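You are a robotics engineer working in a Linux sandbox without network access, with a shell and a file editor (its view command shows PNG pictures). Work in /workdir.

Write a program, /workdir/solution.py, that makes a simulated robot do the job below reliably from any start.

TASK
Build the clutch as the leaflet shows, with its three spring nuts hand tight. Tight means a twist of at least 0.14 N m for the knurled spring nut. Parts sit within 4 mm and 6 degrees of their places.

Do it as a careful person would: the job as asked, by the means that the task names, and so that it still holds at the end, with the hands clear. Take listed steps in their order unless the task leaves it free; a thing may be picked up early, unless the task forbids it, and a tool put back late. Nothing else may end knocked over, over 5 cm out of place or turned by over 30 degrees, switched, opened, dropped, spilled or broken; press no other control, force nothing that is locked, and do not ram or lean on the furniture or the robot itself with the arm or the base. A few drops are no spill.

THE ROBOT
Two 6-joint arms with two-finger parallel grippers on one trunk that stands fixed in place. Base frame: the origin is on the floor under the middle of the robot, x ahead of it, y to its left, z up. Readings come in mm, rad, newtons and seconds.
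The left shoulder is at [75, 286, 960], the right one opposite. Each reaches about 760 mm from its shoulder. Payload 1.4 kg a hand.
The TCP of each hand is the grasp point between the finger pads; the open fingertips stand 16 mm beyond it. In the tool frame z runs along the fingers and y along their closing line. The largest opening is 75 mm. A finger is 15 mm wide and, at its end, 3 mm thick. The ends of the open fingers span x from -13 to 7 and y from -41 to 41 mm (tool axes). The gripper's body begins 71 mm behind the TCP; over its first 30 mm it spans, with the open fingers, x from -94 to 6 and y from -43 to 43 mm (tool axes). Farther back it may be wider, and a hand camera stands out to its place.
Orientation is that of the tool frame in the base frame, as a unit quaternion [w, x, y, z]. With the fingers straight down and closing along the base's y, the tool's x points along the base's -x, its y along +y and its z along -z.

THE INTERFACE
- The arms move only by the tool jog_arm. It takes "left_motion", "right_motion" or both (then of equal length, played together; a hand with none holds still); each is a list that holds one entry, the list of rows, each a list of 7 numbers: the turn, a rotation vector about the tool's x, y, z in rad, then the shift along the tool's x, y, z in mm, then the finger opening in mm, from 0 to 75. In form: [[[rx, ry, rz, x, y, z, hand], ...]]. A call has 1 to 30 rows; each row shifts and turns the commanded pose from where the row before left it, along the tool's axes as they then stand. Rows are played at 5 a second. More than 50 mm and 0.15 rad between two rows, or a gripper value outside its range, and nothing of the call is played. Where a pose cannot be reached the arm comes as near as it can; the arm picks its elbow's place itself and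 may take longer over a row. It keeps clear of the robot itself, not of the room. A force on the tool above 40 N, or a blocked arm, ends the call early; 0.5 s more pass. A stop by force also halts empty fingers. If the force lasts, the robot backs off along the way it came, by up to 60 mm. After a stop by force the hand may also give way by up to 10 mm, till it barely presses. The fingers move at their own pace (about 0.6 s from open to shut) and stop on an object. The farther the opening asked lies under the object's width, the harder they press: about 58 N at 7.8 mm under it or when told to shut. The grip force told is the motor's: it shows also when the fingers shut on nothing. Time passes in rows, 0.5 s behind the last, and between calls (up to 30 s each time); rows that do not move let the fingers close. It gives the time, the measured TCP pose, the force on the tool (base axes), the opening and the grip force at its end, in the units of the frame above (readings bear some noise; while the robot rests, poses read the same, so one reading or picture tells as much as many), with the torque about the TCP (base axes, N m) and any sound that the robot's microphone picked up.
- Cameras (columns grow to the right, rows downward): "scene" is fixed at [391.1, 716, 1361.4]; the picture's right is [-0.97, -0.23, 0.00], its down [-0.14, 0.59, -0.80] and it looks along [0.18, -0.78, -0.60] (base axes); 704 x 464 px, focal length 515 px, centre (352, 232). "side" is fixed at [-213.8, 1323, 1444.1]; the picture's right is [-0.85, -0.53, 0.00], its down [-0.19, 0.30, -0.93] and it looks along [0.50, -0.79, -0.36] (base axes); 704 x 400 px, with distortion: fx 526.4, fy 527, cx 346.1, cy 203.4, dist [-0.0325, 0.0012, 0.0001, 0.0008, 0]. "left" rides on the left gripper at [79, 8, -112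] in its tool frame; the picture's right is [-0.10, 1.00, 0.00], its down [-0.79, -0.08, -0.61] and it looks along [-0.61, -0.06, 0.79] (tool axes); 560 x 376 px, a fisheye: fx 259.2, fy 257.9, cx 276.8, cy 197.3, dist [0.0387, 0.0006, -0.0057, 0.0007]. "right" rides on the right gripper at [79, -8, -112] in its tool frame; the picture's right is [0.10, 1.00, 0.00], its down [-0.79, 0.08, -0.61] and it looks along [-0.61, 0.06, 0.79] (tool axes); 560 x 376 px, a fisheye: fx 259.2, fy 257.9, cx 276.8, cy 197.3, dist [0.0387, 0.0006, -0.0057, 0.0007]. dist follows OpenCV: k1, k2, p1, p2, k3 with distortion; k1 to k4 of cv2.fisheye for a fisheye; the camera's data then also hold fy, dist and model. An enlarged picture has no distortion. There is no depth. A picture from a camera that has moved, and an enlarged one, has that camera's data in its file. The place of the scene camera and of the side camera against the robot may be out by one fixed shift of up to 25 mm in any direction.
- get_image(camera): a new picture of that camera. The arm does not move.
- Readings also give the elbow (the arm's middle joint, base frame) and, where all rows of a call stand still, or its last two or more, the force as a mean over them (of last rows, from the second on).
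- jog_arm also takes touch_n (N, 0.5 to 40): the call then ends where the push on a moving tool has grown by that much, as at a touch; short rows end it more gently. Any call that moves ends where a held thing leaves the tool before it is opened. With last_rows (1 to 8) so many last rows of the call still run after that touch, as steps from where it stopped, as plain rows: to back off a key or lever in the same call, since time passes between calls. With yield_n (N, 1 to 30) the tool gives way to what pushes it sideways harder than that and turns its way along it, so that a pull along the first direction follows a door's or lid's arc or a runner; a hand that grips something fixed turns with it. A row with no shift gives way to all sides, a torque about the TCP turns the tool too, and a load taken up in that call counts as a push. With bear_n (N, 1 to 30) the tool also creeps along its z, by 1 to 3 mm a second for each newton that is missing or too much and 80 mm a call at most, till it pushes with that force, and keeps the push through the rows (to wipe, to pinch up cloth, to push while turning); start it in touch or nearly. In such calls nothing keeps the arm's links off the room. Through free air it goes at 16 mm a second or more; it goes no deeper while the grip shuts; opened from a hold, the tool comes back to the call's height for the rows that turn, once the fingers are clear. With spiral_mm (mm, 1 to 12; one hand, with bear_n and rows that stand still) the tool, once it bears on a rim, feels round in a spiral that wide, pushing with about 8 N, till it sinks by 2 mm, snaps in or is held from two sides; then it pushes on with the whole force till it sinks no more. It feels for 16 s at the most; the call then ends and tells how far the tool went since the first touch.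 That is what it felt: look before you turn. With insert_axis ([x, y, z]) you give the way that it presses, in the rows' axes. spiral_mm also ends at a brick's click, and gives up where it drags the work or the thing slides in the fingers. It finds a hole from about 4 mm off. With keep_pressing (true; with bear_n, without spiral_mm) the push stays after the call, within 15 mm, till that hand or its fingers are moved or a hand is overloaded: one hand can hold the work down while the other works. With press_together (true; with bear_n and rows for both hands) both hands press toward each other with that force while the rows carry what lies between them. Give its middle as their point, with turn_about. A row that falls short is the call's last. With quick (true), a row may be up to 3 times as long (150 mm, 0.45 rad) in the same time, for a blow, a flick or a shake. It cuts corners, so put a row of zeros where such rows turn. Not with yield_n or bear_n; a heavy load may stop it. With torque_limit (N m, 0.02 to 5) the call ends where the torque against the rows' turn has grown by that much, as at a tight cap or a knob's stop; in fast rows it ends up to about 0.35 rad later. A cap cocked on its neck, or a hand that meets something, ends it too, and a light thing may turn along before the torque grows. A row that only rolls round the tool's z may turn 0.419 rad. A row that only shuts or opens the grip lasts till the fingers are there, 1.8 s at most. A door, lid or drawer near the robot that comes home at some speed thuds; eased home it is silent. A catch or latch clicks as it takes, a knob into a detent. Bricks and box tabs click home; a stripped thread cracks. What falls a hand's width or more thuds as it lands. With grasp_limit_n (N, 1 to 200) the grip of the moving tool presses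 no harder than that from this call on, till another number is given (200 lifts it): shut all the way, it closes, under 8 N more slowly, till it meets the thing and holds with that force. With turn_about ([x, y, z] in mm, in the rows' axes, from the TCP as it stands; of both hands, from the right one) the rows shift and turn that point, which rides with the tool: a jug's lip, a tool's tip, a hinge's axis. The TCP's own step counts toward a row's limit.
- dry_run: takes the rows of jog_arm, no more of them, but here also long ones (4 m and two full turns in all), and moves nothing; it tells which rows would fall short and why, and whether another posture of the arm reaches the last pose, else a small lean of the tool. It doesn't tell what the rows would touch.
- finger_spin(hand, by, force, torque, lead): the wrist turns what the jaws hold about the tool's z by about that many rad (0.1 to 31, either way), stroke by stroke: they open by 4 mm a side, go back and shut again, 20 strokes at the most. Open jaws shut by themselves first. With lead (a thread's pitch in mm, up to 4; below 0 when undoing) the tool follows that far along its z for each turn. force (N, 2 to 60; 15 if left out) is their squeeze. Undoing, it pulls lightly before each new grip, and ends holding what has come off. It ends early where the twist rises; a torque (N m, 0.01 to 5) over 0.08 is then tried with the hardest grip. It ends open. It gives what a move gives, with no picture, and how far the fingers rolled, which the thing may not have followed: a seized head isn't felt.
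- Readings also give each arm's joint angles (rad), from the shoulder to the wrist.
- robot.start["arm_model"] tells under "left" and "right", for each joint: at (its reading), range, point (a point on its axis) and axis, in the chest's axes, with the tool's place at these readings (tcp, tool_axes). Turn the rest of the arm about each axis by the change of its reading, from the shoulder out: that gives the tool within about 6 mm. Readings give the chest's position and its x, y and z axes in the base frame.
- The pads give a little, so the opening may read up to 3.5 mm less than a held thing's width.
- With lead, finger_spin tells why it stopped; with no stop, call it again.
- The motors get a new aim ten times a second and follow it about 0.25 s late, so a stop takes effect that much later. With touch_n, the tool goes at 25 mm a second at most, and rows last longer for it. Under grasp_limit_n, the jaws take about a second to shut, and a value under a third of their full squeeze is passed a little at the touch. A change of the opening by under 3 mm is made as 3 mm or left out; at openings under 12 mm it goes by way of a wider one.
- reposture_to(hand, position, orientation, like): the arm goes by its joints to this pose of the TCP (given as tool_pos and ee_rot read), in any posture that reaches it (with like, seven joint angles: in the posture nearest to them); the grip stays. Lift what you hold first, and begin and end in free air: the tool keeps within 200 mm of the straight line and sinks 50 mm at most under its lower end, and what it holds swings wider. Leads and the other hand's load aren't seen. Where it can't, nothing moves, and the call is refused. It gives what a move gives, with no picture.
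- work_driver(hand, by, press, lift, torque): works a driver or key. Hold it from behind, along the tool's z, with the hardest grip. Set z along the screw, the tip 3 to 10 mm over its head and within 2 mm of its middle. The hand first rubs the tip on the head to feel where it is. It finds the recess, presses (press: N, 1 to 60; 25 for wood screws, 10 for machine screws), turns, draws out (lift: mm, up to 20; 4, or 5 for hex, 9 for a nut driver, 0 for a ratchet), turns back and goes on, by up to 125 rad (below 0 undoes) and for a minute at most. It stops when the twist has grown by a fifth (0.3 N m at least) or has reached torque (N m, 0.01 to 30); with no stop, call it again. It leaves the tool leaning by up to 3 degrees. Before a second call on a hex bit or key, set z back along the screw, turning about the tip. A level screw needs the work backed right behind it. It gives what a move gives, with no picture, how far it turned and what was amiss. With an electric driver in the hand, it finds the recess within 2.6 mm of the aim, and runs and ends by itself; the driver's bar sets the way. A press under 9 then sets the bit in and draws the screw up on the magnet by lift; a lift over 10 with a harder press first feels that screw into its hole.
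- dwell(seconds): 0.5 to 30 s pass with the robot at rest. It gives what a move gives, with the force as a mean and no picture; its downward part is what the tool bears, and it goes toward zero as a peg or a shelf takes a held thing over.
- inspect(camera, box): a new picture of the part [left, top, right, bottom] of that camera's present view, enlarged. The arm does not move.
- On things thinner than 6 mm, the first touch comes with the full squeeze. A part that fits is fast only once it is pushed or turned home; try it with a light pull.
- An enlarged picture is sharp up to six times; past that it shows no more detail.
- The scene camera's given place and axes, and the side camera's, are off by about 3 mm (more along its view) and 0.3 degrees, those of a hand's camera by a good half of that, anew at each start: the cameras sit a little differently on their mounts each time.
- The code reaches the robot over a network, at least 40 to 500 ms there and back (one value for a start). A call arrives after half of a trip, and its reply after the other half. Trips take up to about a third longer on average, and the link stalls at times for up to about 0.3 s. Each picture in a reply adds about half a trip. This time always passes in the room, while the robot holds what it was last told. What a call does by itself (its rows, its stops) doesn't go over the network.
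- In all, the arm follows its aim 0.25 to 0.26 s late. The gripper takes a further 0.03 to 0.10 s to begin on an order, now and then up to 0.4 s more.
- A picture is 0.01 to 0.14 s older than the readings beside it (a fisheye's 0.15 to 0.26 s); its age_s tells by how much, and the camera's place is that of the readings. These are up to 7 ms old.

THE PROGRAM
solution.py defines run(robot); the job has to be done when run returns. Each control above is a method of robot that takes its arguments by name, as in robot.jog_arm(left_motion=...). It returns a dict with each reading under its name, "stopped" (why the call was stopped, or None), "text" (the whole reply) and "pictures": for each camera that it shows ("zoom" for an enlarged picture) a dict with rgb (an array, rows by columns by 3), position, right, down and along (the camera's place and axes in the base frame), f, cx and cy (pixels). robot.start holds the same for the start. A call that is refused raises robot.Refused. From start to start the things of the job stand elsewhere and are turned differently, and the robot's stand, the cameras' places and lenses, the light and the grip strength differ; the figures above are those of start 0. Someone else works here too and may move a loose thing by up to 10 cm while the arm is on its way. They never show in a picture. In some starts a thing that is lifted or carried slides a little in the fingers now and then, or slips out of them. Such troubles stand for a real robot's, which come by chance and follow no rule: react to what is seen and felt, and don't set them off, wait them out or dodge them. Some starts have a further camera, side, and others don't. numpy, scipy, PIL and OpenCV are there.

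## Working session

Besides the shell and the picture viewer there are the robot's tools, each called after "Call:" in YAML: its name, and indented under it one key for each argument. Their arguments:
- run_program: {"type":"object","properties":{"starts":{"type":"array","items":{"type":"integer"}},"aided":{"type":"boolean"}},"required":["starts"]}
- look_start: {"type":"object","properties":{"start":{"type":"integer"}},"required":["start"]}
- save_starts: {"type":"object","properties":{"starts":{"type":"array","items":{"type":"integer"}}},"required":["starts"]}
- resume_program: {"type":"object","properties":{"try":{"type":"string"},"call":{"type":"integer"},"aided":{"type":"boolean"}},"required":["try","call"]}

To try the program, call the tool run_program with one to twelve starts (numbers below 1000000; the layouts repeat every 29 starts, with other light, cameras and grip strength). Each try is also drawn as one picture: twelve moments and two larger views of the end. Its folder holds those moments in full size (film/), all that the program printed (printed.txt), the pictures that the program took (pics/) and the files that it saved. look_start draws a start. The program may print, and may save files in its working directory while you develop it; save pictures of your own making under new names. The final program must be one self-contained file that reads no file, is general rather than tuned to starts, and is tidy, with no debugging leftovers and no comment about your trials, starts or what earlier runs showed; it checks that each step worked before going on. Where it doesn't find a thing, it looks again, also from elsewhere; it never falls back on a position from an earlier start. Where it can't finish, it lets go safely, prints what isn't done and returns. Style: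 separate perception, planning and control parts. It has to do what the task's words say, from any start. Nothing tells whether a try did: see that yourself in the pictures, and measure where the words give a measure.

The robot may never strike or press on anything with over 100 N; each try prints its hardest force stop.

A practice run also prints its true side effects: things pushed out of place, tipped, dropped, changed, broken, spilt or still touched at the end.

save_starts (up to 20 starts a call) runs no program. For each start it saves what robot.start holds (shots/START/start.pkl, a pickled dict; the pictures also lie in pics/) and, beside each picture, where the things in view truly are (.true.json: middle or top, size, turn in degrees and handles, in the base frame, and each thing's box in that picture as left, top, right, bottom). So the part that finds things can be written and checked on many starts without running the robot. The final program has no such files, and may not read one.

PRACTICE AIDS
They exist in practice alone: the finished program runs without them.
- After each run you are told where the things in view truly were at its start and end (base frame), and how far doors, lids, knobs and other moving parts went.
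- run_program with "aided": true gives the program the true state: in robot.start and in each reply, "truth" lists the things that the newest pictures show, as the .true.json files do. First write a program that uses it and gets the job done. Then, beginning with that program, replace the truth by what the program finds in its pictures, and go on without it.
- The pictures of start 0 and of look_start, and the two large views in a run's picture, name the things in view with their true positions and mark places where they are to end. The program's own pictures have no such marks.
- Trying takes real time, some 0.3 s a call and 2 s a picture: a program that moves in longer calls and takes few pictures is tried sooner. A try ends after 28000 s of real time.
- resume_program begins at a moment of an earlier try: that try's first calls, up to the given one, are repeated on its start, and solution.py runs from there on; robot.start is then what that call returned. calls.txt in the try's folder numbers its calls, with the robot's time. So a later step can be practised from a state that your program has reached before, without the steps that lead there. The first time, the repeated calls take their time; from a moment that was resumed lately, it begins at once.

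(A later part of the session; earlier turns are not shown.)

```bash
cd /workdir && cat src/b_shapes.py
```

```text
from a_geom import *


# ======================================================================================
# PART MODELS: edges to look for and solids that hide them; z is up from the underside
# ======================================================================================
TABLE_Z = 740.0
TRAY_Z = TABLE_Z + 9.0
FLOOR, HUB_TOP, WALL_TOP, BOSS_TOP, STUD_TOP = 42.0, 63.7, 65.7, 55.2, 91.5
STUD_CIRCLE = 24.0
STUD_ANGLES = rad(np.array([90.0, 210.0, 330.0]))


def polar(r, a, z=0.0):
    return np.array([r * np.cos(a), r * np.sin(a), z])


STUDS = np.array([polar(STUD_CIRCLE, a) for a in STUD_ANGLES])


class Shape:
    """Crease edges (point, tangent, two face normals), upright cylinders, and solid tubes and boxes.

    It looks the same after a turn by its period about z; a round shape has the period 0."""

    def __init__(self, name, height, radius, period=0.0):
        self.name, self.height, self.radius, self.period = name, height, radius, period
        self.creases = np.zeros((0, 4, 3))
        self.coarse = np.zeros(0, bool)
        self.cylinders, self.solids, self.boxes = [], [], []

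    def crease(self, points, tangent, first, second, coarse=True):
        rows = np.stack([np.broadcast_to(v, points.shape) for v in (points, tangent, first, second)], 1)
        self.creases = np.vstack([self.creases, rows])
        self.coarse = np.r_[self.coarse, np.full(len(rows), coarse)]

    def line(self, a, b, first, second, n, coarse=True):
        a, b = np.asarray(a, float), np.asarray(b, float)
        self.crease(a + (b - a) * ((np.arange(n) + 0.5) / n)[:, None], unit(b - a), first, second, coarse)

    def arc(self, r, z, outward, upward, n, span=(0.0, 2 * np.pi), centre=(0.0, 0.0, 0.0)):
        a = span[0] + (span[1] - span[0]) * (np.arange(n) + 0.5) / n
        radial = np.c_[np.cos(a), np.sin(a), 0 * a]
        self.crease(radial * r + z * UP + centre, np.cross(UP, radial), radial * outward, UP * upward)

    def teeth(self, count, radii, widths, phase, z, outward):
        pitch = 2 * np.pi / count
        outline = [(radii[0], -widths[0] / 2), (radii[1], -widths[1] / 2), (radii[1], widths[1] / 2),
                   (radii[0], widths[0] / 2), (radii[0], 1 - widths[0] / 2)]
        for i in range(count):
            corners = [polar(r, phase + (i + part) * pitch, z) for r, part in outline]
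            for a, b in zip(corners, corners[1:]):
                self.line(a, b, outward * np.cross(unit(b - a), UP), UP, 1, coarse=False)

    def cylinder(self, r, z0, z1, n, centre=(0.0, 0.0, 0.0)):
        self.cylinders.append((np.asarray(centre), r, z0 + (z1 - z0) * (np.arange(n) + 0.5) / n))

    def solid(self, r0, r1, z0, z1, centre=(0.0, 0.0, 0.0), keep=None):
        self.solids.append((np.asarray(centre), r0, r1, z0, z1, keep))

    def box(self, centre, half_x, half_y, z0, z1, spacing):
        middle, half = np.array([*centre, (z0 + z1) / 2]), np.array([half_x, half_y, (z1 - z0) / 2])
        self.boxes.append((middle, half))
        corners = middle + half * [(1, -1, 1), (1, 1, 1), (-1, 1, 1), (-1, -1, 1)]
        for a, b in zip(corners, np.roll(corners, -1, 0)):
            self.line(a, b, np.cross(unit(b - a), UP), UP, int(np.ceil(norm(b - a) / spacing)))

    def edges(self, eye):
        """Points, tangents and the coarse flag of the edges that face an eye in the shape's frame."""
        toward = unit(eye - self.creases[:, 0])
        facing = np.einsum("nk,nfk->nf", toward, self.creases[:, 2:]).max(1) > 0.08
        points, tangents, coarse = [self.creases[facing, 0]], [self.creases[facing, 1]], [self.coarse[facing]]
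        for centre, r, heights in self.cylinders:
            away = (eye - centre)[:2]
            if norm(away) > 1.5 * r:
                for side in (-1, 1):
                    a = np.arctan2(away[1], away[0]) + side * np.arccos(r / norm(away))
                    points.append(centre + polar(r, a) + heights[:, None] * UP)
                    tangents.append(np.tile(UP, (len(heights), 1)))
                    coarse.append(np.ones(len(heights), bool))
        return np.vstack(points), np.vstack(tangents), np.concatenate(coarse)

    def contains(self, points, margin=0.0):
        """Which points lie in the solids, grown by a margin."""
        inside = np.zeros(points.shape[:-1], bool)
        near = (points[..., 2] > -margin) & (points[..., 2] < self.height + margin)
        near &= np.hypot(points[..., 0], points[..., 1]) < self.radius + margin
        points = points[near]
        hit = np.zeros(len(points), bool)
        for centre, r0, r1, z0, z1, keep in self.solids:
            r = np.hypot(points[:, 0] - centre[0], points[:, 1] - centre[1])
            k = (points[:, 2] > z0 - margin) & (points[:, 2] < z1 + margin) & (r < r1 + margin)
            if r0:
                k &= r > r0 - margin
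            if keep:
                k[k] = keep(points[k], margin)
            hit |= k
        for middle, half in self.boxes:
            hit |= (np.abs(points - middle) < half + margin).all(1)
        inside[near] = hit
        return inside

    def distance(self, points):
        """How far points lie outside the solids, whose slots and small holes count as filled."""
        out = np.full(len(points), np.inf)
        for centre, r0, r1, z0, z1, _ in self.solids:
            r = np.hypot(points[:, 0] - centre[0], points[:, 1] - centre[1])
            aside = np.maximum(r - r1, r0 - r) if r0 > 20 else r - r1
            out = np.minimum(out, np.maximum(aside, np.maximum(points[:, 2] - z1, z0 - points[:, 2])))
        for middle, half in self.boxes:
            out = np.minimum(out, (np.abs(points - middle) - half).max(1))
        return out

    def cloud(self):
        """Points on the rims and sides of the solids."""
        points = []
        for centre, r0, r1, z0, z1, _ in self.solids:
            levels = np.linspace(z1, z0, 2 + int((z1 - z0) / 4)) if r1 < 20 else [z1] if z0 else [z1, z0]
            for r, z in itertools.product([r0, r1] if r0 > 20 else [r1], levels):
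                a = np.linspace(0, 2 * np.pi, 5 + int(1.6 * r), endpoint=False)
                points.append(centre + np.c_[r * np.cos(a), r * np.sin(a), z + 0 * a])
        for middle, half in self.boxes:
            corners = middle + half * [(1, -1, 1), (1, 1, 1), (-1, 1, 1), (-1, -1, 1)]
            for a, b in zip(corners, np.roll(corners, -1, 0)):
                points.append(np.linspace(a, b, int(norm(b - a) / 4) + 1, endpoint=False))
        return np.vstack(points)

    def middle(self, pose):
        return apply(pose, [0.0, 0.0, self.height / 2])

    def bounds(self, pose):
        """Points on the two end rims of the cylinder that holds the shape."""
        return apply(pose, [polar(self.radius, a, z) for a in np.arange(16) * np.pi / 8 for z in (0.0, self.height)])

    def hides(self, points, eye):
        """Which points (in the shape's frame) it hides from an eye."""
        rays = unit(eye - points)
        middle = np.array([0.0, 0.0, self.height / 2]) - points
        along = (middle * rays).sum(1)
        half = self.radius ** 2 + self.height ** 2 / 4 - (middle * middle).sum(1) + along ** 2
        crossing = np.flatnonzero((half > 0) & (along + np.sqrt(np.abs(half)) > 1))
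        hidden = np.zeros(len(points), bool)
        if len(crossing):
            half, along = np.sqrt(half[crossing]), along[crossing]
            first, last = np.maximum(along - half, 0.7), along + half
            steps = np.linspace(0, 1, 70 if self.radius > 30 else 30) ** 1.4
            t = first[:, None] + (last - first)[:, None] * steps
            hidden[crossing] = self.contains(points[crossing, None] + rays[crossing, None] * t[..., None], -0.25).any(1)
        return hidden


def on_sector(count, half_width, wanted):
    """A test for points within (or outside) evenly spaced radial strips."""
    def keep(points, margin):
        aside = np.abs(wrap(np.arctan2(points[:, 1], points[:, 0]), 2 * np.pi / count)) * 60.0
        return aside < half_width + margin if wanted else aside > half_width - margin
    return keep


def basket_shape():
    s = Shape("clutch basket", STUD_TOP, 114.0, 2 * np.pi)
    s.box((0, 0), 80, 80, 0, 13, 4.4)
    s.teeth(54, (67.17, 71.8), (0.6, 0.4), rad(1.667), 35.8, 1)
    slot = 7.755 / 60
    for i in range(8):
        span = (i * np.pi / 4 + slot, (i + 1) * np.pi / 4 - slot)
        s.arc(62.35, WALL_TOP, 1, 1, 12, span)
        s.arc(58.58, WALL_TOP, -1, 1, 12, span)
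        for a, side in zip(span, (-1, 1)):
            face = side * np.cross(UP, heading(a))
            s.line(polar(62.35, a, FLOOR), polar(62.35, a, WALL_TOP), heading(a), face, 8)
            s.line(polar(58.58, a, FLOOR), polar(58.58, a, WALL_TOP), -heading(a), face, 8)
            s.line(polar(58.58, a, WALL_TOP), polar(62.35, a, WALL_TOP), face, UP, 2)
    s.teeth(30, (39.86, 41.25), (0.7, 0.29), 0.0, HUB_TOP, 1)
    s.arc(36.5, HUB_TOP, -1, 1, 70)
    s.arc(36.5, FLOOR, -1, 1, 50)
    s.arc(8.95, BOSS_TOP, 1, 1, 24)
    s.arc(4.31, BOSS_TOP, -1, 1, 16)
    s.arc(8.95, FLOOR, 1, 1, 24)
    s.cylinder(8.95, FLOOR, BOSS_TOP, 5)
    for stud in STUDS * 1.004:
        s.cylinder(2.7, FLOOR, 79.0, 12, stud)
        s.cylinder(3.0, 79.0, STUD_TOP - 1, 8, stud)
        s.arc(2.1, STUD_TOP, 1, 1, 8, centre=stud)
        s.solid(0, 2.9, FLOOR, STUD_TOP - 0.3, stud)
    s.solid(0, 69.5, 27, 35.8)
    s.solid(0, 62.35, 13, FLOOR)
    s.solid(58.58, 62.35, FLOOR, WALL_TOP, keep=on_sector(8, 7.755, False))
    s.solid(36.5, 40.2, FLOOR, HUB_TOP)
    s.solid(4.31, 8.95, FLOOR, BOSS_TOP)
    return s


def friction_shape():
    s = Shape("friction plate", 3.0, 62.0, rad(45))
    s.arc(42.4, 2.5, -1, 1, 60)
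    tab = np.arcsin(6.23 / 56)
    for i in range(8):
        R = rot_z(i * np.pi / 4)
        s.arc(56.0, 2.5, 1, 1, 8, (i * np.pi / 4 + tab, (i + 1) * np.pi / 4 - tab))
        s.line(R @ [61.45, -6.23, 2.5], R @ [61.45, 6.23, 2.5], R[:, 0], UP, 4)
        for side in (-1, 1):
            s.line(R @ [56, side * 6.23, 2.5], R @ [61.45, side * 6.23, 2.5], side * R[:, 1], UP, 3)
    for i in range(24):
        a = (i + 0.5) * np.pi / 12
        s.arc(54.95, 3.0, 0, 1, 2, (a - 0.111, a + 0.111))
        for side in (-1, 1):
            s.line(polar(43.5, a + side * 0.111, 3), polar(55, a + side * 0.111, 3), UP, UP, 3)
    s.solid(42.4, 56, 0, 2.7)
    s.solid(55, 61.5, 0, 2.7, keep=on_sector(8, 6.23, True))
    return s


def steel_shape():
    s = Shape("steel plate", 2.0, 56.0, rad(12))
    s.arc(56.0, 2.0, 1, 1, 120)
    s.teeth(30, (42.78, 41.2), (0.71, 0.37), rad(6.0), 2.0, -1)
    s.coarse[:] = True
    s.solid(42.8, 56, 0, 2)
    return s


PLATE_TOP, KNOB_TOP, KNOB_RADIUS = 13.85, 24.8, 7.62


def pressure_shape():
    s = Shape("pressure plate", KNOB_TOP, 56.0, rad(120))
    s.arc(56.1, PLATE_TOP, 1, 1, 100)
    s.arc(56.1, 0.0, 1, -1, 70)
    s.cylinder(56.1, 0.0, PLATE_TOP, 4)
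    for hole in STUDS:
        s.arc(11.33, PLATE_TOP, -1, 1, 30, centre=hole)
        s.arc(11.33, PLATE_TOP - 3, -1, -1, 20, centre=hole)
    for i in range(6):
        a, b = rad(30 + 60 * i), rad(90 + 60 * i)
        face = heading((a + b) / 2)
        s.line(polar(KNOB_RADIUS, a, KNOB_TOP), polar(KNOB_RADIUS, b, KNOB_TOP), face, UP, 3)
        s.line(polar(KNOB_RADIUS, a, PLATE_TOP), polar(KNOB_RADIUS, b, PLATE_TOP), face, face, 3)
        s.line(polar(KNOB_RADIUS, a, PLATE_TOP), polar(KNOB_RADIUS, a, KNOB_TOP), face, heading(a - np.pi / 6), 3)
    s.solid(0, 56, PLATE_TOP - 3, PLATE_TOP,
            keep=lambda p, margin: np.linalg.norm(p[:, None, :2] - STUDS[:, :2], axis=2).min(1) > 11.13 - margin)
    s.solid(43, 55.9, 0, PLATE_TOP - 3)
    s.solid(0, 6.5, PLATE_TOP, KNOB_TOP)
    return s


def turned_shape(name, profile, solids):
    """A round part from its outline (r, z), which runs from the underside outward, up and inward again."""
    profile = np.array(profile, float)
    s = Shape(name, profile[:, 1].max(), profile[:, 0].max())
    for before, (r, z), after in zip(np.roll(profile, 1, 0), profile, np.roll(profile, -1, 0)):
        if r > 0:
            a = np.linspace(0, 2 * np.pi, 36 if r > 6 else 18, endpoint=False)
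            radial = np.c_[np.cos(a), np.sin(a), 0 * a]
            faces = [radial * dz - UP * dr for dr, dz in unit([(r, z) - before, after - (r, z)])]
            s.crease(radial * r + z * UP, np.cross(UP, radial), *faces)
            if after[0] == r and after[1] > z:
                s.cylinder(r, z, after[1], 10 if after[1] > z + 3 else 2)
    for solid in solids:
        s.solid(*solid)
    return s


def lifter_shape():
    stem, head, neck, top, tip, bevel = 3.8, 8.0, 13.3, 20.6, 1.0, 0.8
    return turned_shape("clutch lifter", [(0, 0), (stem - tip, 0), (stem, tip), (stem, neck), (head, neck),
                                          (head, top - bevel), (head - bevel, top), (0, top)],
                        [(0, stem, 0.6, neck), (0, head, neck, top - 0.6)])


def cup_shape():
    body, flange, neck, top, bore, hole, bevel = 10.52, 12.5, 20.5, 22.05, 9.37, 4.17, 0.45
    return turned_shape("spring cup", [(hole, 0), (body - bevel, 0), (body, bevel), (body, neck), (flange, neck),
                                       (flange, top), (bore, top), (bore, 1.5), (hole, 1.5)],
                        [(bore, body, 0.3, top), (bore, flange, neck, top), (hole, body, 0.3, 1.5)])


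def nut_shape():
    rim, collar, neck, top, hole, sink, bevel, ribs = 9.08, 9.0, 1.53, 13.1, 3.33, 3.77, 0.49, 9.16
    s = turned_shape("knurled spring nut", [(sink, 0), (collar - bevel, 0), (collar, bevel), (collar, neck),
                                            (rim, neck), (rim, top), (hole, top), (hole, 0.4)],
                     [(hole, collar, 0.3, top), (hole, rim, neck, top)])
    s.cylinders = []
    s.cylinder(ribs, neck, top, 10)
    return s


class Spring(Shape):
    """A right-handed coil whose end turns lie flatter."""

    def __init__(self):
        super().__init__("clutch spring", 32.0, 8.0)
        coil, wire, turns, end, rise, low, high = 6.83, 1.13, 7.8, 0.88, 1.32, 1.2, 30.65
        self.coil, self.wire = coil, wire
        self.knots = np.array([0, end, turns - end, turns]), np.array([low, low + rise, high - rise, high])
        t = np.linspace(0.02, turns - 0.02, 150)
        self.middle, self.along = self.point(t), unit(self.point(t + 0.01) - self.point(t - 0.01))
        self.solid(coil - wire, coil + wire, 0, 32.0)

    def point(self, t):
        return np.c_[self.coil * np.cos(2 * np.pi * t), self.coil * np.sin(2 * np.pi * t), np.interp(t, *self.knots)]

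    def edges(self, eye):
        side = self.wire * unit(np.cross(self.along, eye - self.middle))
        points = np.vstack([self.middle + side, self.middle - side])
        return points, np.vstack([self.along] * 2), np.ones(len(points), bool)

    def hides(self, points, eye):
        hidden = super().hides(points, eye) if len(points) > 300 else np.ones(len(points), bool)
        rays, middle = unit(eye - points[hidden]), self.point(np.linspace(0, self.knots[0][-1], 320))
        away = middle - points[hidden, None]
        along = np.einsum("nmk,nk->nm", away, rays)
        hidden[hidden] = (((away * away).sum(2) - along ** 2 < (0.97 * self.wire) ** 2) & (along > 1.5)).any(1)
        return hidden


class Tray(Shape):
    """A square board with a pair of rails at each rest for a plate, and with pegs (x, y, radius, top)."""

    HALF = 145.0

    def __init__(self, name, period, rests, pegs):
        super().__init__(name, 21.0, 206.0, period)
        self.rests = np.array([(x, y, 18.0) for x, y in rests])
        self.box((0, 0), self.HALF, self.HALF, 0, 9, 4.0)
        for (x, y), side in itertools.product(rests, (-31, 31)):
            self.box((x, y + side), 50, 4, 9, 18, 5.0)
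        for x, y, r, top in pegs:
            self.arc(r, top, 1, 1, int(3 * r), centre=(x, y, 0))
            self.cylinder(r, 9, top, 3, (x, y, 0))
            self.solid(0, r, 9, top, (x, y, 0))

    def hides(self, points, eye):
        return np.zeros(len(points), bool)


PLATE_TRAY = Tray("plate tray", np.pi, list(itertools.product((-75, 75), (-75, 75))), [])
PARTS_TRAY = Tray("parts tray", 2 * np.pi, [(75, 75), (75, -75)],
                  [(x, y, 2.5, 17) for x in (-115, -75, -35) for y in (100, 40, -20)] + [(-75, -105, 9.5, 20)])
BASKET, FRICTION, STEEL, PRESSURE = basket_shape(), friction_shape(), steel_shape(), pressure_shape()
LIFTER, CUP, SPRING, NUT = lifter_shape(), cup_shape(), Spring(), nut_shape()

FINGER_END, FINGER_BACK, FINGER_FRONT = 15.5, 7.3, -3.2


class Hand:
    """The gripper at one opening, in the tool's frame, as convex pieces that each want some berth."""

    # A piece has two cross sections: z, x from and to, y from and to (for a finger: beyond its inner face).
    TIP = ((FINGER_END, FINGER_FRONT, FINGER_BACK, 0.0, 2.9), (-10.8, -26.0, 7.5, 0.0, 7.6))
    ROOT = ((-10.8, -26.0, 7.5, 0.3, 7.6), (-62.0, -85.0, 8.0, 2.5, 28.0))
    BODY = (((-60.0, -99.0, 10.0, -44.0, 44.0), (-95.0, -95.0, 10.0, -44.0, 44.0)),
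            ((-95.0, -76.0, -12.0, -32.0, 32.0), (-215.0, -76.0, -12.0, -32.0, 32.0)))
    CAMERA = (((-104.0, 66.0, 89.0, -28.0, 28.0), (-124.0, 66.0, 102.5, -28.0, 28.0)),
              ((-112.0, -12.0, 70.0, -14.0, 14.0), (-130.0, -12.0, 70.0, -14.0, 14.0)))
    BERTHS = np.array([0.0, 0.0, 1.0, 1.0, 4.0, 4.0, 4.0, 4.0])

    def __init__(self, gap):
        self.gap = gap
        pieces = [self.piece(sections, side, gap / 2) for sections in (self.TIP, self.ROOT) for side in (-1, 1)]
        pieces += [self.piece(sections) for sections in self.BODY + self.CAMERA]
        self.planes = np.array([self.faces(*piece) for piece in pieces])
        self.corners = np.array([[(x, y, z) for z, *sides in piece for x in sides[:2] for y in sides[2:]]
                                 for piece in pieces])

    @staticmethod
    def piece(sections, side=1, aside=0.0):
        return np.array([[z, x0, x1, *sorted(side * (np.array([y0, y1]) + aside))] for z, x0, x1, y0, y1 in sections])

    @staticmethod
    def faces(low, high):
        """The outward normals and offsets of a piece's six faces."""
        slope = (high[1:] - low[1:]) / (high[0] - low[0])
        normals = np.array([[0, 0, 1], [0, 0, -1], [-1, 0, slope[0]], [1, 0, -slope[1]], [0, -1, slope[2]],
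                            [0, 1, -slope[3]]])
        limits = np.r_[low[0], -high[0], (low[1:] - slope * low[0]) * [-1, 1, -1, 1]]
        return np.c_[normals, limits] / np.linalg.norm(normals, axis=1)[:, None]

    def hides(self, points, eye):
        hidden = np.zeros(len(points), bool)
        for planes in self.planes[:6]:
            outside, rate = points @ planes[:, :3].T - planes[:, 3] - 1.0, (eye - points) @ planes[:, :3].T
            crossing = -outside / np.where(np.abs(rate) < 1e-9, 1e-9, rate)
            hidden |= np.where(rate < 0, crossing, 0).max(1) < np.where(rate >= 0, crossing, 1).min(1)
        return hidden

    def clearance(self, points):
        """How far the nearest of some points stays outside the pieces' berths."""
        planes = self.planes.reshape(-1, 4)
        outside = (planes[:, :3] @ points.T - planes[:, 3:]).reshape(len(self.planes), 6, -1).max(1)
        return float((outside - self.BERTHS[:, None]).min(initial=np.inf))


@functools.lru_cache(maxsize=None)
def hand(gap):
    return Hand(gap)


class Fingers:
    """The edges of the fingers at one opening, as a thing to be fitted."""

    CORNERS = np.array([(6.94, 2.78, 16.51), (7.04, 7.6, -10.79), (7.49, 17.3, -35.0), (7.25, 0.04, 15.15),
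                        (-3.18, 0.03, 15.36), (-15.99, -0.05, 0.0), (-34.67, 1.31, -20.0)])
    EDGES = ((0, 1, 14), (1, 2, 20), (3, 0, 3), (3, 4, 6), (4, 5, 10), (5, 6, 12))

    def __init__(self, gap):
        self.gap = gap

    def edges(self, eye):
        points, tangents = [], []
        for side, (a, b, n) in itertools.product((-1, 1), self.EDGES):
            if b < 4 or self.gap / 2 - side * eye[1] > 10:
                first, last = (self.CORNERS[[a, b]] + [0, self.gap / 2, 0]) * [1, side, 1]
                points.append(first + (last - first) * np.linspace(0.1, 0.9, n)[:, None])
                tangents.append(np.tile(unit(last - first), (n, 1)))
        return np.vstack(points), np.vstack(tangents), np.ones(sum(map(len, points)), bool)

    def hides(self, points, eye):
        return np.zeros(len(points), bool)
```

```bash
cd /workdir && cat src/c_vision.py
```

```text
from b_shapes import *


# ======================================================================================
# PERCEPTION 1: cameras, and fitting a model's edges to a picture
# ======================================================================================
def sample(image, pixels):
    """Bilinear values of an image at an array of pixel coordinates."""
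    grid = (pixels.reshape(pixels.shape[0], -1, 2) - 0.5).astype(np.float32)
    values = cv2.remap(image, grid, None, cv2.INTER_LINEAR, borderMode=cv2.BORDER_REPLICATE)
    return values.reshape(pixels.shape[:-1] + image.shape[2:])


class View:
    """A picture with its lens, the pose that was read for it and the pose that it is believed to have."""

    def __init__(self, camera, picture):
        self.camera = camera
        self.rgb = picture["rgb"]
        self.size = np.array(self.rgb.shape[1::-1])
        axes = np.array([picture["right"], picture["down"], picture["along"]]).T
        self.read_pose = frame(picture["position"], Rotation.from_matrix(axes).as_matrix())
        self.pose = self.read_pose
        self.focal = np.array([picture["f"], picture.get("fy", picture["f"])])
        self.centre = np.array([picture["cx"], picture["cy"]])
        self.model, self.dist = picture.get("model"), picture.get("dist")
        self.blockers = []
        self.cache = {}

    @property
    def eye(self):
        return self.pose[:3, 3]

    def project(self, points, pose=None):
        q = apply(inv(self.pose if pose is None else pose), points)
        if self.model == "fisheye":
            r = np.maximum(np.hypot(q[..., 0], q[..., 1]), 1e-9)
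            t = np.arctan2(r, q[..., 2])
            xy = q[..., :2] * (t * np.polyval(np.r_[self.dist[3::-1], 1], t * t) / r)[..., None]
        else:
            xy = q[..., :2] / np.maximum(q[..., 2:], 1e-3)
            if self.model:
                r2 = np.minimum((xy * xy).sum(-1, keepdims=True), 4.0)
                xy = xy * (1 + r2 * (self.dist[0] + r2 * self.dist[1]))
        return xy * self.focal + self.centre

    def covers(self, pixels, border=3):
        return ((pixels > border) & (pixels < self.size - border)).all(-1)

    def scale_at(self, point):
        """Pixels per mm at a point."""
        return self.focal[0] / max(float((point - self.eye) @ self.pose[:3, 2]), 20.0)

    def gradients(self, blur):
        if blur not in self.cache:
            image = np.log(cv2.GaussianBlur(self.rgb.astype(np.float32), (0, 0), blur) + 25)
            self.cache[blur] = [cv2.Sobel(image, cv2.CV_32F, *order, scale=blur / 8) for order in ((1, 0), (0, 1))]
        return self.cache[blur]

    def orientations(self, spread):
        """Edge directions as doubled-angle vectors, evened out for contrast and then spread."""
        key = ("orientations", spread)
        if key not in self.cache:
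            gx, gy = self.gradients(1.5)
            xx, yy, xy = (gx * gx).sum(2), (gy * gy).sum(2), (gx * gy).sum(2)
            level = cv2.GaussianBlur(np.sqrt(xx + yy), (0, 0), 4.5) + 0.015
            field = np.dstack([xx - yy, 2 * xy]) / (xx + yy + level ** 2)[..., None]
            self.cache[key] = cv2.GaussianBlur(field, (0, 0), spread)
        return self.cache[key]

    def hidden(self, points, blockers=()):
        out = np.zeros(len(points), bool)
        for shape, pose in (*self.blockers, *blockers):
            back = inv(pose)
            out[~out] = shape.hides(apply(back, points[~out]), apply(back, self.eye))
        return out

    def outline(self, shape, pose, blockers=(), coarse_only=False):
        """The visible edge points of a shape with their tangents, in the shape's frame."""
        points, tangents, coarse = shape.edges(apply(inv(pose), self.eye))
        world = apply(pose, points)
        across = np.linalg.norm(np.cross(tangents @ pose[:3, :3].T, unit(world - self.eye)), axis=1)
        seen = self.covers(self.project(world)) & (across > 0.25) & (coarse | (not coarse_only))
        seen[seen] = ~self.hidden(world[seen], [(shape, pose), *blockers])
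        return points[seen], tangents[seen]

    def trace(self, points, tangents, pose):
        """Pixels and image normals of edge points."""
        pixels = self.project(apply(pose, points))
        along = unit(self.project(apply(pose, points + 0.1 * tangents)) - pixels)
        return pixels, np.c_[-along[:, 1], along[:, 0]]

    def edge_candidates(self, pixels, normals, reach, blur):
        """For each point the offsets and strengths of the four best edges along its normal."""
        step = max(1.0, 0.7 * blur)
        offsets = np.arange(-int(reach / step) - 1, int(reach / step) + 2) * step
        gx, gy = (sample(g, pixels[:, None] + normals[:, None] * offsets[:, None]) for g in self.gradients(blur))
        across = ((gx * normals[:, :1, None] + gy * normals[:, 1:, None]) ** 2).sum(2)
        agreement = across / ((gx * gx + gy * gy).sum(2) + 1e-9)
        e = np.sqrt(across)
        before, here, after = e[:, :-2], e[:, 1:-1], e[:, 2:]
        strength = ((here > before) & (here >= after)) * here ** 2 / (here ** 2 + 0.025 ** 2) * agreement[:, 1:-1] ** 4
        refined = offsets[1:-1] + step * np.clip(0.5 * (before - after) / np.minimum(before - 2 * here + after, -1e-9),
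                                                 -0.5, 0.5)
        best = np.argsort(-strength, 1)[:, :4]
        return np.take_along_axis(refined, best, 1), np.take_along_axis(strength, best, 1)


class Fit:
    """A fitted pose, the share of its edges that were found, their count and the information that they give."""

    def __init__(self, pose, quality=0.0, count=0, information=np.zeros((6, 6)), surprise=0.0, pull=np.zeros(6)):
        self.pose, self.quality, self.count = pose, quality, count
        self.information, self.surprise, self.pull = information, surprise, pull

    @property
    def score(self):
        return self.quality - 0.002 * self.surprise


def spread(shift, turn_deg, R=np.eye(3)):
    """A pose covariance from standard deviations along and about the axes R."""
    sigma = np.r_[np.broadcast_to(shift, 3), rad(np.broadcast_to(turn_deg, 3))]
    axes = np.kron(np.eye(2), R)
    return axes @ np.diag(sigma ** 2) @ axes.T


def lever(arm):
    """Maps a small motion about one point to the same motion about that point plus arm."""
    L = np.eye(6)
    L[:3, 3:] = -skew(arm)
    return L


def slide(view, shape, pose, reach_mm, blockers=()):
    """The pose shifted across the line of sight to where the shape's main edges match best."""
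    points, tangents = view.outline(shape, pose, blockers, coarse_only=True)
    if len(points) < 12:
        return pose
    pixels, n = view.trace(points, tangents, pose)
    scale = view.scale_at(apply(pose, points.mean(0)))
    reach = int(min(reach_mm * scale, 260)) + 1
    cells = pixels.astype(int)
    low, high = cells.min(0), cells.max(0) + 1
    pattern = np.zeros((high[1] - low[1], high[0] - low[0], 2), np.float32)
    np.add.at(pattern, tuple((cells - low).T[::-1]), np.c_[n[:, 0] ** 2 - n[:, 1] ** 2, 2 * n[:, 0] * n[:, 1]])
    field = cv2.copyMakeBorder(view.orientations(3.0), *[reach] * 4, cv2.BORDER_CONSTANT)
    match = cv2.matchTemplate(field[low[1]:high[1] + 2 * reach, low[0]:high[0] + 2 * reach], pattern, cv2.TM_CCORR)
    move = np.array(cv2.minMaxLoc(match)[3]) - reach
    return shifted(pose, view.pose[:3, :2] @ move / scale)


WIDE = ((20, 2.5, 8.0), (10, 1.5, 4.0), (6, 1.2, 2.2), (4, 1.2, 1.3))
NARROW = WIDE[1:]


def refine(views, shape, pose, prior, covariance, blockers=(), stages=NARROW):
    """Robust least squares on the distances from the shape's edges to the edges in one or more views."""
    stiffness = np.linalg.inv(covariance)
    for stage, (reach, blur, sigma) in enumerate(stages):
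        if stage in (0, len(stages) - 1):
            outlines = [view.outline(shape, pose, blockers) for view in views]
        rows, offsets, strengths = [], [], []
        for view, (points, tangents) in zip(views, outlines):
            if len(points):
                pixels, normals = view.trace(points, tangents, pose)
                world = apply(pose, points)
                slope = np.stack([((view.project(world + 0.01 * e) - pixels) * normals).sum(1) for e in np.eye(3)], 1)
                rows.append(100 * np.c_[slope, np.cross(world - pose[:3, 3], slope)])
                found = view.edge_candidates(pixels, normals, reach, blur)
                offsets.append(found[0])
                strengths.append(found[1])
        if sum(map(len, rows)) < 15:
            return Fit(pose)
        J, offsets, strengths = np.vstack(rows), np.vstack(offsets), np.vstack(strengths)
        step, to_prior = np.zeros(6), offset(prior, pose)
        for _ in range(10):
            miss = offsets - (J @ step)[:, None]
            pull = strengths * np.exp(-0.5 * (miss / sigma) ** 2)
            total = pull.sum(1)
            weight = total / (total + 0.15)
            information = (J.T * weight) @ J / (3 * sigma ** 2)
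            gradient = J.T @ ((pull * miss).sum(1) / (total + 0.15)) / (3 * sigma ** 2)
            step += np.linalg.solve(information + stiffness, gradient + stiffness @ (to_prior - step))
        pose = nudged(pose, step)
    away = offset(pose, prior)
    return Fit(pose, float(weight.mean()), len(weight), information, float(away @ stiffness @ away), stiffness @ away)


def locate(view, shape, prior, covariance, blockers=(), guesses=None, good=1.0):
    """The best fit of a shape in a view, tried from its expected pose or from several guesses."""
    reach = 3 * np.sqrt(np.linalg.eigvalsh(covariance[:3, :3])[-1])
    best = Fit(prior)
    for guess in guesses or [prior]:
        starts = [guess]
        slid = slide(view, shape, guess, reach, blockers)
        if norm(slid[:3, 3] - guess[:3, 3]) * view.scale_at(guess[:3, 3]) > 3:
            starts.insert(0, slid)
        for start, stages in itertools.product(starts, (NARROW, WIDE)):
            fit = refine([view], shape, start, prior, covariance, blockers, stages)
            if fit.score > best.score:
                best = fit
            if best.score > good:
                break
        if best.score > good:
            break
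    return refine([view], shape, best.pose, prior, covariance, blockers, NARROW[1:]) if best.count else best
```

```bash
cd /workdir && cat src/d_arm.py
```

```text
from c_vision import *


# ======================================================================================
# ARM MODEL: kinematics, and a filter that learns how the readings err
# ======================================================================================
MOVING_JOINTS = [0, 1, 3, 4, 5, 6]


class Kinematics:
    def __init__(self, model, chest):
        self.home = np.array(model["at"])[MOVING_JOINTS]
        self.limits = np.array(model["range"])[MOVING_JOINTS].T
        self.points = apply(chest, np.array(model["point"])[MOVING_JOINTS])
        self.axes = unit(np.array(model["axis"])[MOVING_JOINTS]) @ chest[:3, :3].T
        self.tool = chest @ frame(model["tcp"], Rotation.from_matrix(np.array(model["tool_axes"]).T).as_matrix())
        self.base = self.points[0]
        outward, roll_axis = np.cross(self.axes[1], UP), self.axes[5]
        wrist = self.points[5] + roll_axis * ((self.points[4] - self.points[5]) @ roll_axis)
        self.wrist, self.roll_axis = apply(inv(self.tool), wrist), roll_axis @ self.tool[:3, :3]
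        self.shoulder = np.array([(self.points[1] - self.base) @ outward, self.points[1][2]])
        self.links = [norm(b - a) for a, b in zip(self.points[1:4], [*self.points[2:4], wrist])]
        self.zero = self.home - self.angles(self.tool)[0]

    def chain(self, q):
        """The tool's pose with each joint's axis and a point on it."""
        R, t = np.eye(3), np.zeros(3)
        axes, points = np.empty((6, 3)), np.empty((6, 3))
        for i in range(6):
            axes[i], points[i] = R @ self.axes[i], R @ self.points[i] + t
            R = R @ rot(self.axes[i] * (q[i] - self.home[i]))
            t = points[i] - R @ self.points[i]
        return frame(t, R) @ self.tool, axes, points

    def forward(self, q):
        return self.chain(q)[0]

    def jacobian(self, q):
        T, axes, points = self.chain(q)
        return T, np.vstack([np.cross(axes, T[:3, 3] - points).T, axes.T])

    def angles(self, poses):
        """The angles between the links for tool poses, and the length that the arm has to spare."""
        R = poses[..., :3, :3]
        wrist, roll_axis = R @ self.wrist + poses[..., :3, 3], R @ self.roll_axis
        away = wrist - self.base
        azimuth = np.arctan2(away[..., 1], away[..., 0])
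        outward = np.stack([np.cos(azimuth), np.sin(azimuth), 0 * azimuth], -1)
        side = np.cross(UP, outward)
        lean = np.arctan2(-(roll_axis * outward).sum(-1), -roll_axis[..., 2]) + np.pi
        upper, fore, last = self.links
        r = np.hypot(away[..., 0], away[..., 1]) - self.shoulder[0] - last * np.sin(lean)
        z = wrist[..., 2] - self.shoulder[1] - last * np.cos(lean)
        span = np.hypot(r, z)
        bend = np.arccos(np.clip((span ** 2 - upper ** 2 - fore ** 2) / (2 * upper * fore), -1, 1))
        rise = np.arctan2(r, z) - np.arctan2(fore * np.sin(bend), upper + fore * np.cos(bend))
        yaw_axis = unit(np.cross(side, roll_axis))
        roll = np.arctan2((np.cross(yaw_axis, R[..., 0]) * roll_axis).sum(-1), (yaw_axis * R[..., 0]).sum(-1))
        yaw = -np.arcsin(np.clip((roll_axis * side).sum(-1), -1, 1))
        return np.stack([azimuth, rise, bend, lean - rise - bend, yaw, roll], -1), upper + fore - span

    def solve(self, poses):
        """Joint angles for tool poses, and the length to spare (below zero where the arm is too short)."""
        angles, spare = self.angles(poses)
        return angles + self.zero, spare

    def margin(self, q, spare):
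        """How far (rad) postures are from a joint's stop or from the stretched arm."""
        return np.minimum(np.minimum(q - self.limits[0], self.limits[1] - q).min(-1), spare / 150.0)

    def skeleton(self, q):
        """Points along the links and the gripper."""
        T, _, points = self.chain(q)
        path = [*points[1:4], *apply(T, [self.wrist, (-44, 0, -80), (0, 0, 0), (0, 0, -110), (85, 0, -115)])]
        return np.vstack([np.linspace(a, b, 5) for a, b in zip(path, path[1:])])


class ArmErrors:
    """How an arm's true pose departs from its reading, as a function of a parameter vector."""

    JOINT, SAG, GAIN, PLAY, BASE, TOOL, MOUNT, LOCAL = (slice(6 * i, 6 * i + 6) for i in range(8))
    SIGMA = np.r_[rad([0.7, 0.8, 1.0, 3.5, 2.5, 3.0]), rad([0.01, 0.6, 0.6, 1.5, 1.0, 0.01]), rad([0.4] * 6),
                  rad([0.1, 0.01, 0.01, 0.02, 0.08, 0.1]), [9, 7, 6], rad([0.4] * 3), [2.5] * 3, rad([0.2, 0.2, 0.5]),
                  [2.2] * 3, rad([0.15] * 3), [0.6] * 3, rad([0.12] * 3)]
    TYPICAL = np.array([0.5, 0.6, 1.3, 0.7, 1.57, 0.0])
    TYPICAL_LOAD = np.array([0.0, -1.5, -0.9, -0.3, 0.0, 0.0])

    def __init__(self, kinematics):
        self.kinematics = kinematics
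        self.posture = None

    def slack(self, x, q):
        """Roughly, the true joint angles less their readings."""
        return x[self.JOINT] + x[self.GAIN] * (q - self.TYPICAL) + x[self.SAG] * self.TYPICAL_LOAD

    def tool(self, x, q, read):
        if self.posture is None or (self.posture[0] != q).any():
            nominal, J = self.kinematics.jacobian(q)
            weight_arm = nominal[:3, :3] @ [-44.0, 0.0, -120.0]
            self.posture = q.copy(), inv(nominal), (J[2] + weight_arm[1] * J[3] - weight_arm[0] * J[4]) / 300.0
        _, back, load = self.posture
        bent = q + x[self.JOINT] + x[self.PLAY] + x[self.SAG] * load + x[self.GAIN] * (q - self.TYPICAL)
        T = self.kinematics.forward(bent) @ back @ read @ nudged(np.eye(4), x[self.TOOL])
        T = shifted(turned(T, x[self.BASE][3:], self.kinematics.base), x[self.BASE][:3])
        return nudged(T, x[self.LOCAL])


class Estimator:
    """A Kalman filter over the errors of the arms and cameras, and the poses of the basket and of one part."""

    FIXED_SIGMA = np.r_[[14.0] * 3, rad([0.35] * 3)]

    def __init__(self, kinematics):
        self.errors = {name: ArmErrors(k) for name, k in kinematics.items()}
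        sigmas = {"left": ArmErrors.SIGMA, "right": ArmErrors.SIGMA, "scene": self.FIXED_SIGMA,
                  "side": self.FIXED_SIGMA, "basket": np.ones(6), "part": np.ones(6)}
        ends = np.cumsum([len(s) for s in sigmas.values()])
        self.index = {name: np.arange(end - len(s), end) for (name, s), end in zip(sigmas.items(), ends)}
        self.x = np.zeros(ends[-1])
        self.P = np.diag(np.concatenate(list(sigmas.values())) ** 2)
        self.reference = {"basket": np.eye(4), "part": np.eye(4)}
        self.holder = None

    def state(self, name, x=None):
        return (self.x if x is None else x)[self.index[name]]

    def tool(self, name, q, read, x=None):
        return self.errors[name].tool(self.state(name, x), q, read)

    def mount(self, name, nominal, x=None):
        return nudged(nominal, self.state(name, x)[ArmErrors.MOUNT])

    def camera(self, view, x=None):
        if view.camera in self.errors:
            return self.tool(view.camera, view.q, view.read_tool, x) @ self.mount(view.camera, view.mount, x)
        return nudged(view.read_pose, self.state(view.camera, x))

    def local(self, thing, x=None):
        """A thing's pose in the room or, for a held part, in the tool's frame."""
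        return nudged(self.reference[thing], self.state(thing, x))

    def pose(self, thing, x=None):
        if thing == "part" and self.holder:
            return self.tool(self.holder.name, self.holder.q, self.holder.read, x) @ self.local(thing, x)
        return self.local(thing, x)

    def sources(self, thing):
        return {thing, self.holder.name} if thing == "part" and self.holder else {thing}

    def jacobian(self, function, names):
        """How a pose that depends on the named groups of states moves and turns with them."""
        H, here = np.zeros((6, len(self.x))), function(self.x)
        for i in np.concatenate([self.index[name] for name in names]):
            x = self.x.copy()
            x[i] += 1e-5
            H[:, i] = small_offset(function(x), here) * 1e5
        return H

    def sighting(self, view, expected, names):
        """How the pose at which a thing shows in a view changes with the states."""
        held_still = self.camera(view)
        return self.jacobian(lambda x: held_still @ inv(self.camera(view, x)) @ expected(x), {view.camera, *names})

    def doubt(self, view, thing):
        """The covariance of the pose at which a tracked thing, or a thing at a given pose, will show in a view."""
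        if isinstance(thing, str):
            H = self.sighting(view, lambda x: self.pose(thing, x), self.sources(thing))
        else:
            H = self.sighting(view, lambda x: thing, ())
        return H @ self.P @ H.T

    def track(self, thing, pose, covariance):
        index = self.index[thing]
        self.reference[thing], self.x[index] = pose, 0.0
        self.P[index] = self.P[:, index] = 0.0
        self.loosen(thing, covariance)
        if thing == "part":
            self.holder = None

    def loosen(self, thing, covariance):
        self.P[np.ix_(self.index[thing], self.index[thing])] += covariance

    def hand_over(self, arm):
        """From now on the part rides with an arm, or (None) stays where it is."""
        index, names = self.index["part"], self.sources("part") | ({arm.name} if arm else set())

        def anew(x):
            pose = self.pose("part", x)
            return inv(self.tool(arm.name, arm.q, arm.read, x)) @ pose if arm else pose
        F = np.eye(len(self.x))
        F[index] = self.jacobian(anew, names)
        self.reference["part"], self.holder = anew(self.x), arm
        self.x[index] = 0.0
        self.P = F @ self.P @ F.T

    def travelled(self, name, distance, joint_travel):
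        """An arm's local error fades as it moves, and the play in a joint shifts as that joint turns."""
        for group, kept in ((ArmErrors.LOCAL, np.full(6, np.exp(-distance / 150.0))),
                            (ArmErrors.PLAY, np.exp(-np.abs(joint_travel) / rad(0.25)))):
            index = self.index[name][group]
            self.x[index] *= kept
            self.P[index] *= kept[:, None]
            self.P[:, index] *= kept
            self.P[index, index] += (1 - kept ** 2) * ArmErrors.SIGMA[group] ** 2

    def absorb(self, view, fit, expected, names, slack):
        """Learn from a fit that should have had the expected pose; the view's pose and the fit follow."""
        spread_of_fit = np.linalg.inv(fit.information + np.diag([1e-3] * 3 + [3.0] * 3))
        relative = inv(view.pose) @ fit.pose
        pull = np.clip(spread_of_fit @ fit.pull, *np.outer([-1, 1], [5, 5, 5, 0.1, 0.1, 0.1]))
        start = self.x.copy()
        for _ in range(2):
            H = self.sighting(view, expected, names)
            innovation = offset(self.camera(view) @ relative, expected(self.x)) + pull + H @ (self.x - start)
            gain = self.P @ H.T @ np.linalg.inv(H @ self.P @ H.T + spread_of_fit + slack)
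            self.x = start + gain @ innovation
            if np.abs(innovation[:3]).max() < 3 and np.abs(innovation[3:]).max() < 0.015:
                break
        self.P = self.P - gain @ H @ self.P
        self.P = (self.P + self.P.T) / 2
        view.pose = self.camera(view)
        fit.pose = view.pose @ relative

    def see(self, view, thing, shape, fit):
        """Learn from a fit of a tracked thing. A small thing tells little about its distance and its lean."""
        sight = fit.pose[:3, 3] - view.eye
        blur = max(0.08, 0.35 / view.scale_at(fit.pose[:3, 3])) / min(shape.radius, 70.0)
        slack = spread(0.1, deg(blur))
        slack[:3, :3] += blur ** 2 * np.outer(sight, sight)
        self.absorb(view, fit, lambda x: self.pose(thing, x), self.sources(thing), slack)

    def see_level(self, view, fit, height):
        """Learn from a thing that lies flat at a known height."""
        level = frame([*fit.pose[:2, 3], height], rot_z(yaw_of(fit.pose)))
        self.absorb(view, fit, lambda x: level, (), spread([300, 300, 0.5], [0.15, 0.15, 300]))

    def see_fingers(self, view, fit):
        self.absorb(view, fit, lambda x: self.tool(view.camera, view.q, view.read_tool, x), (), spread(0.1, 0.1))
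```

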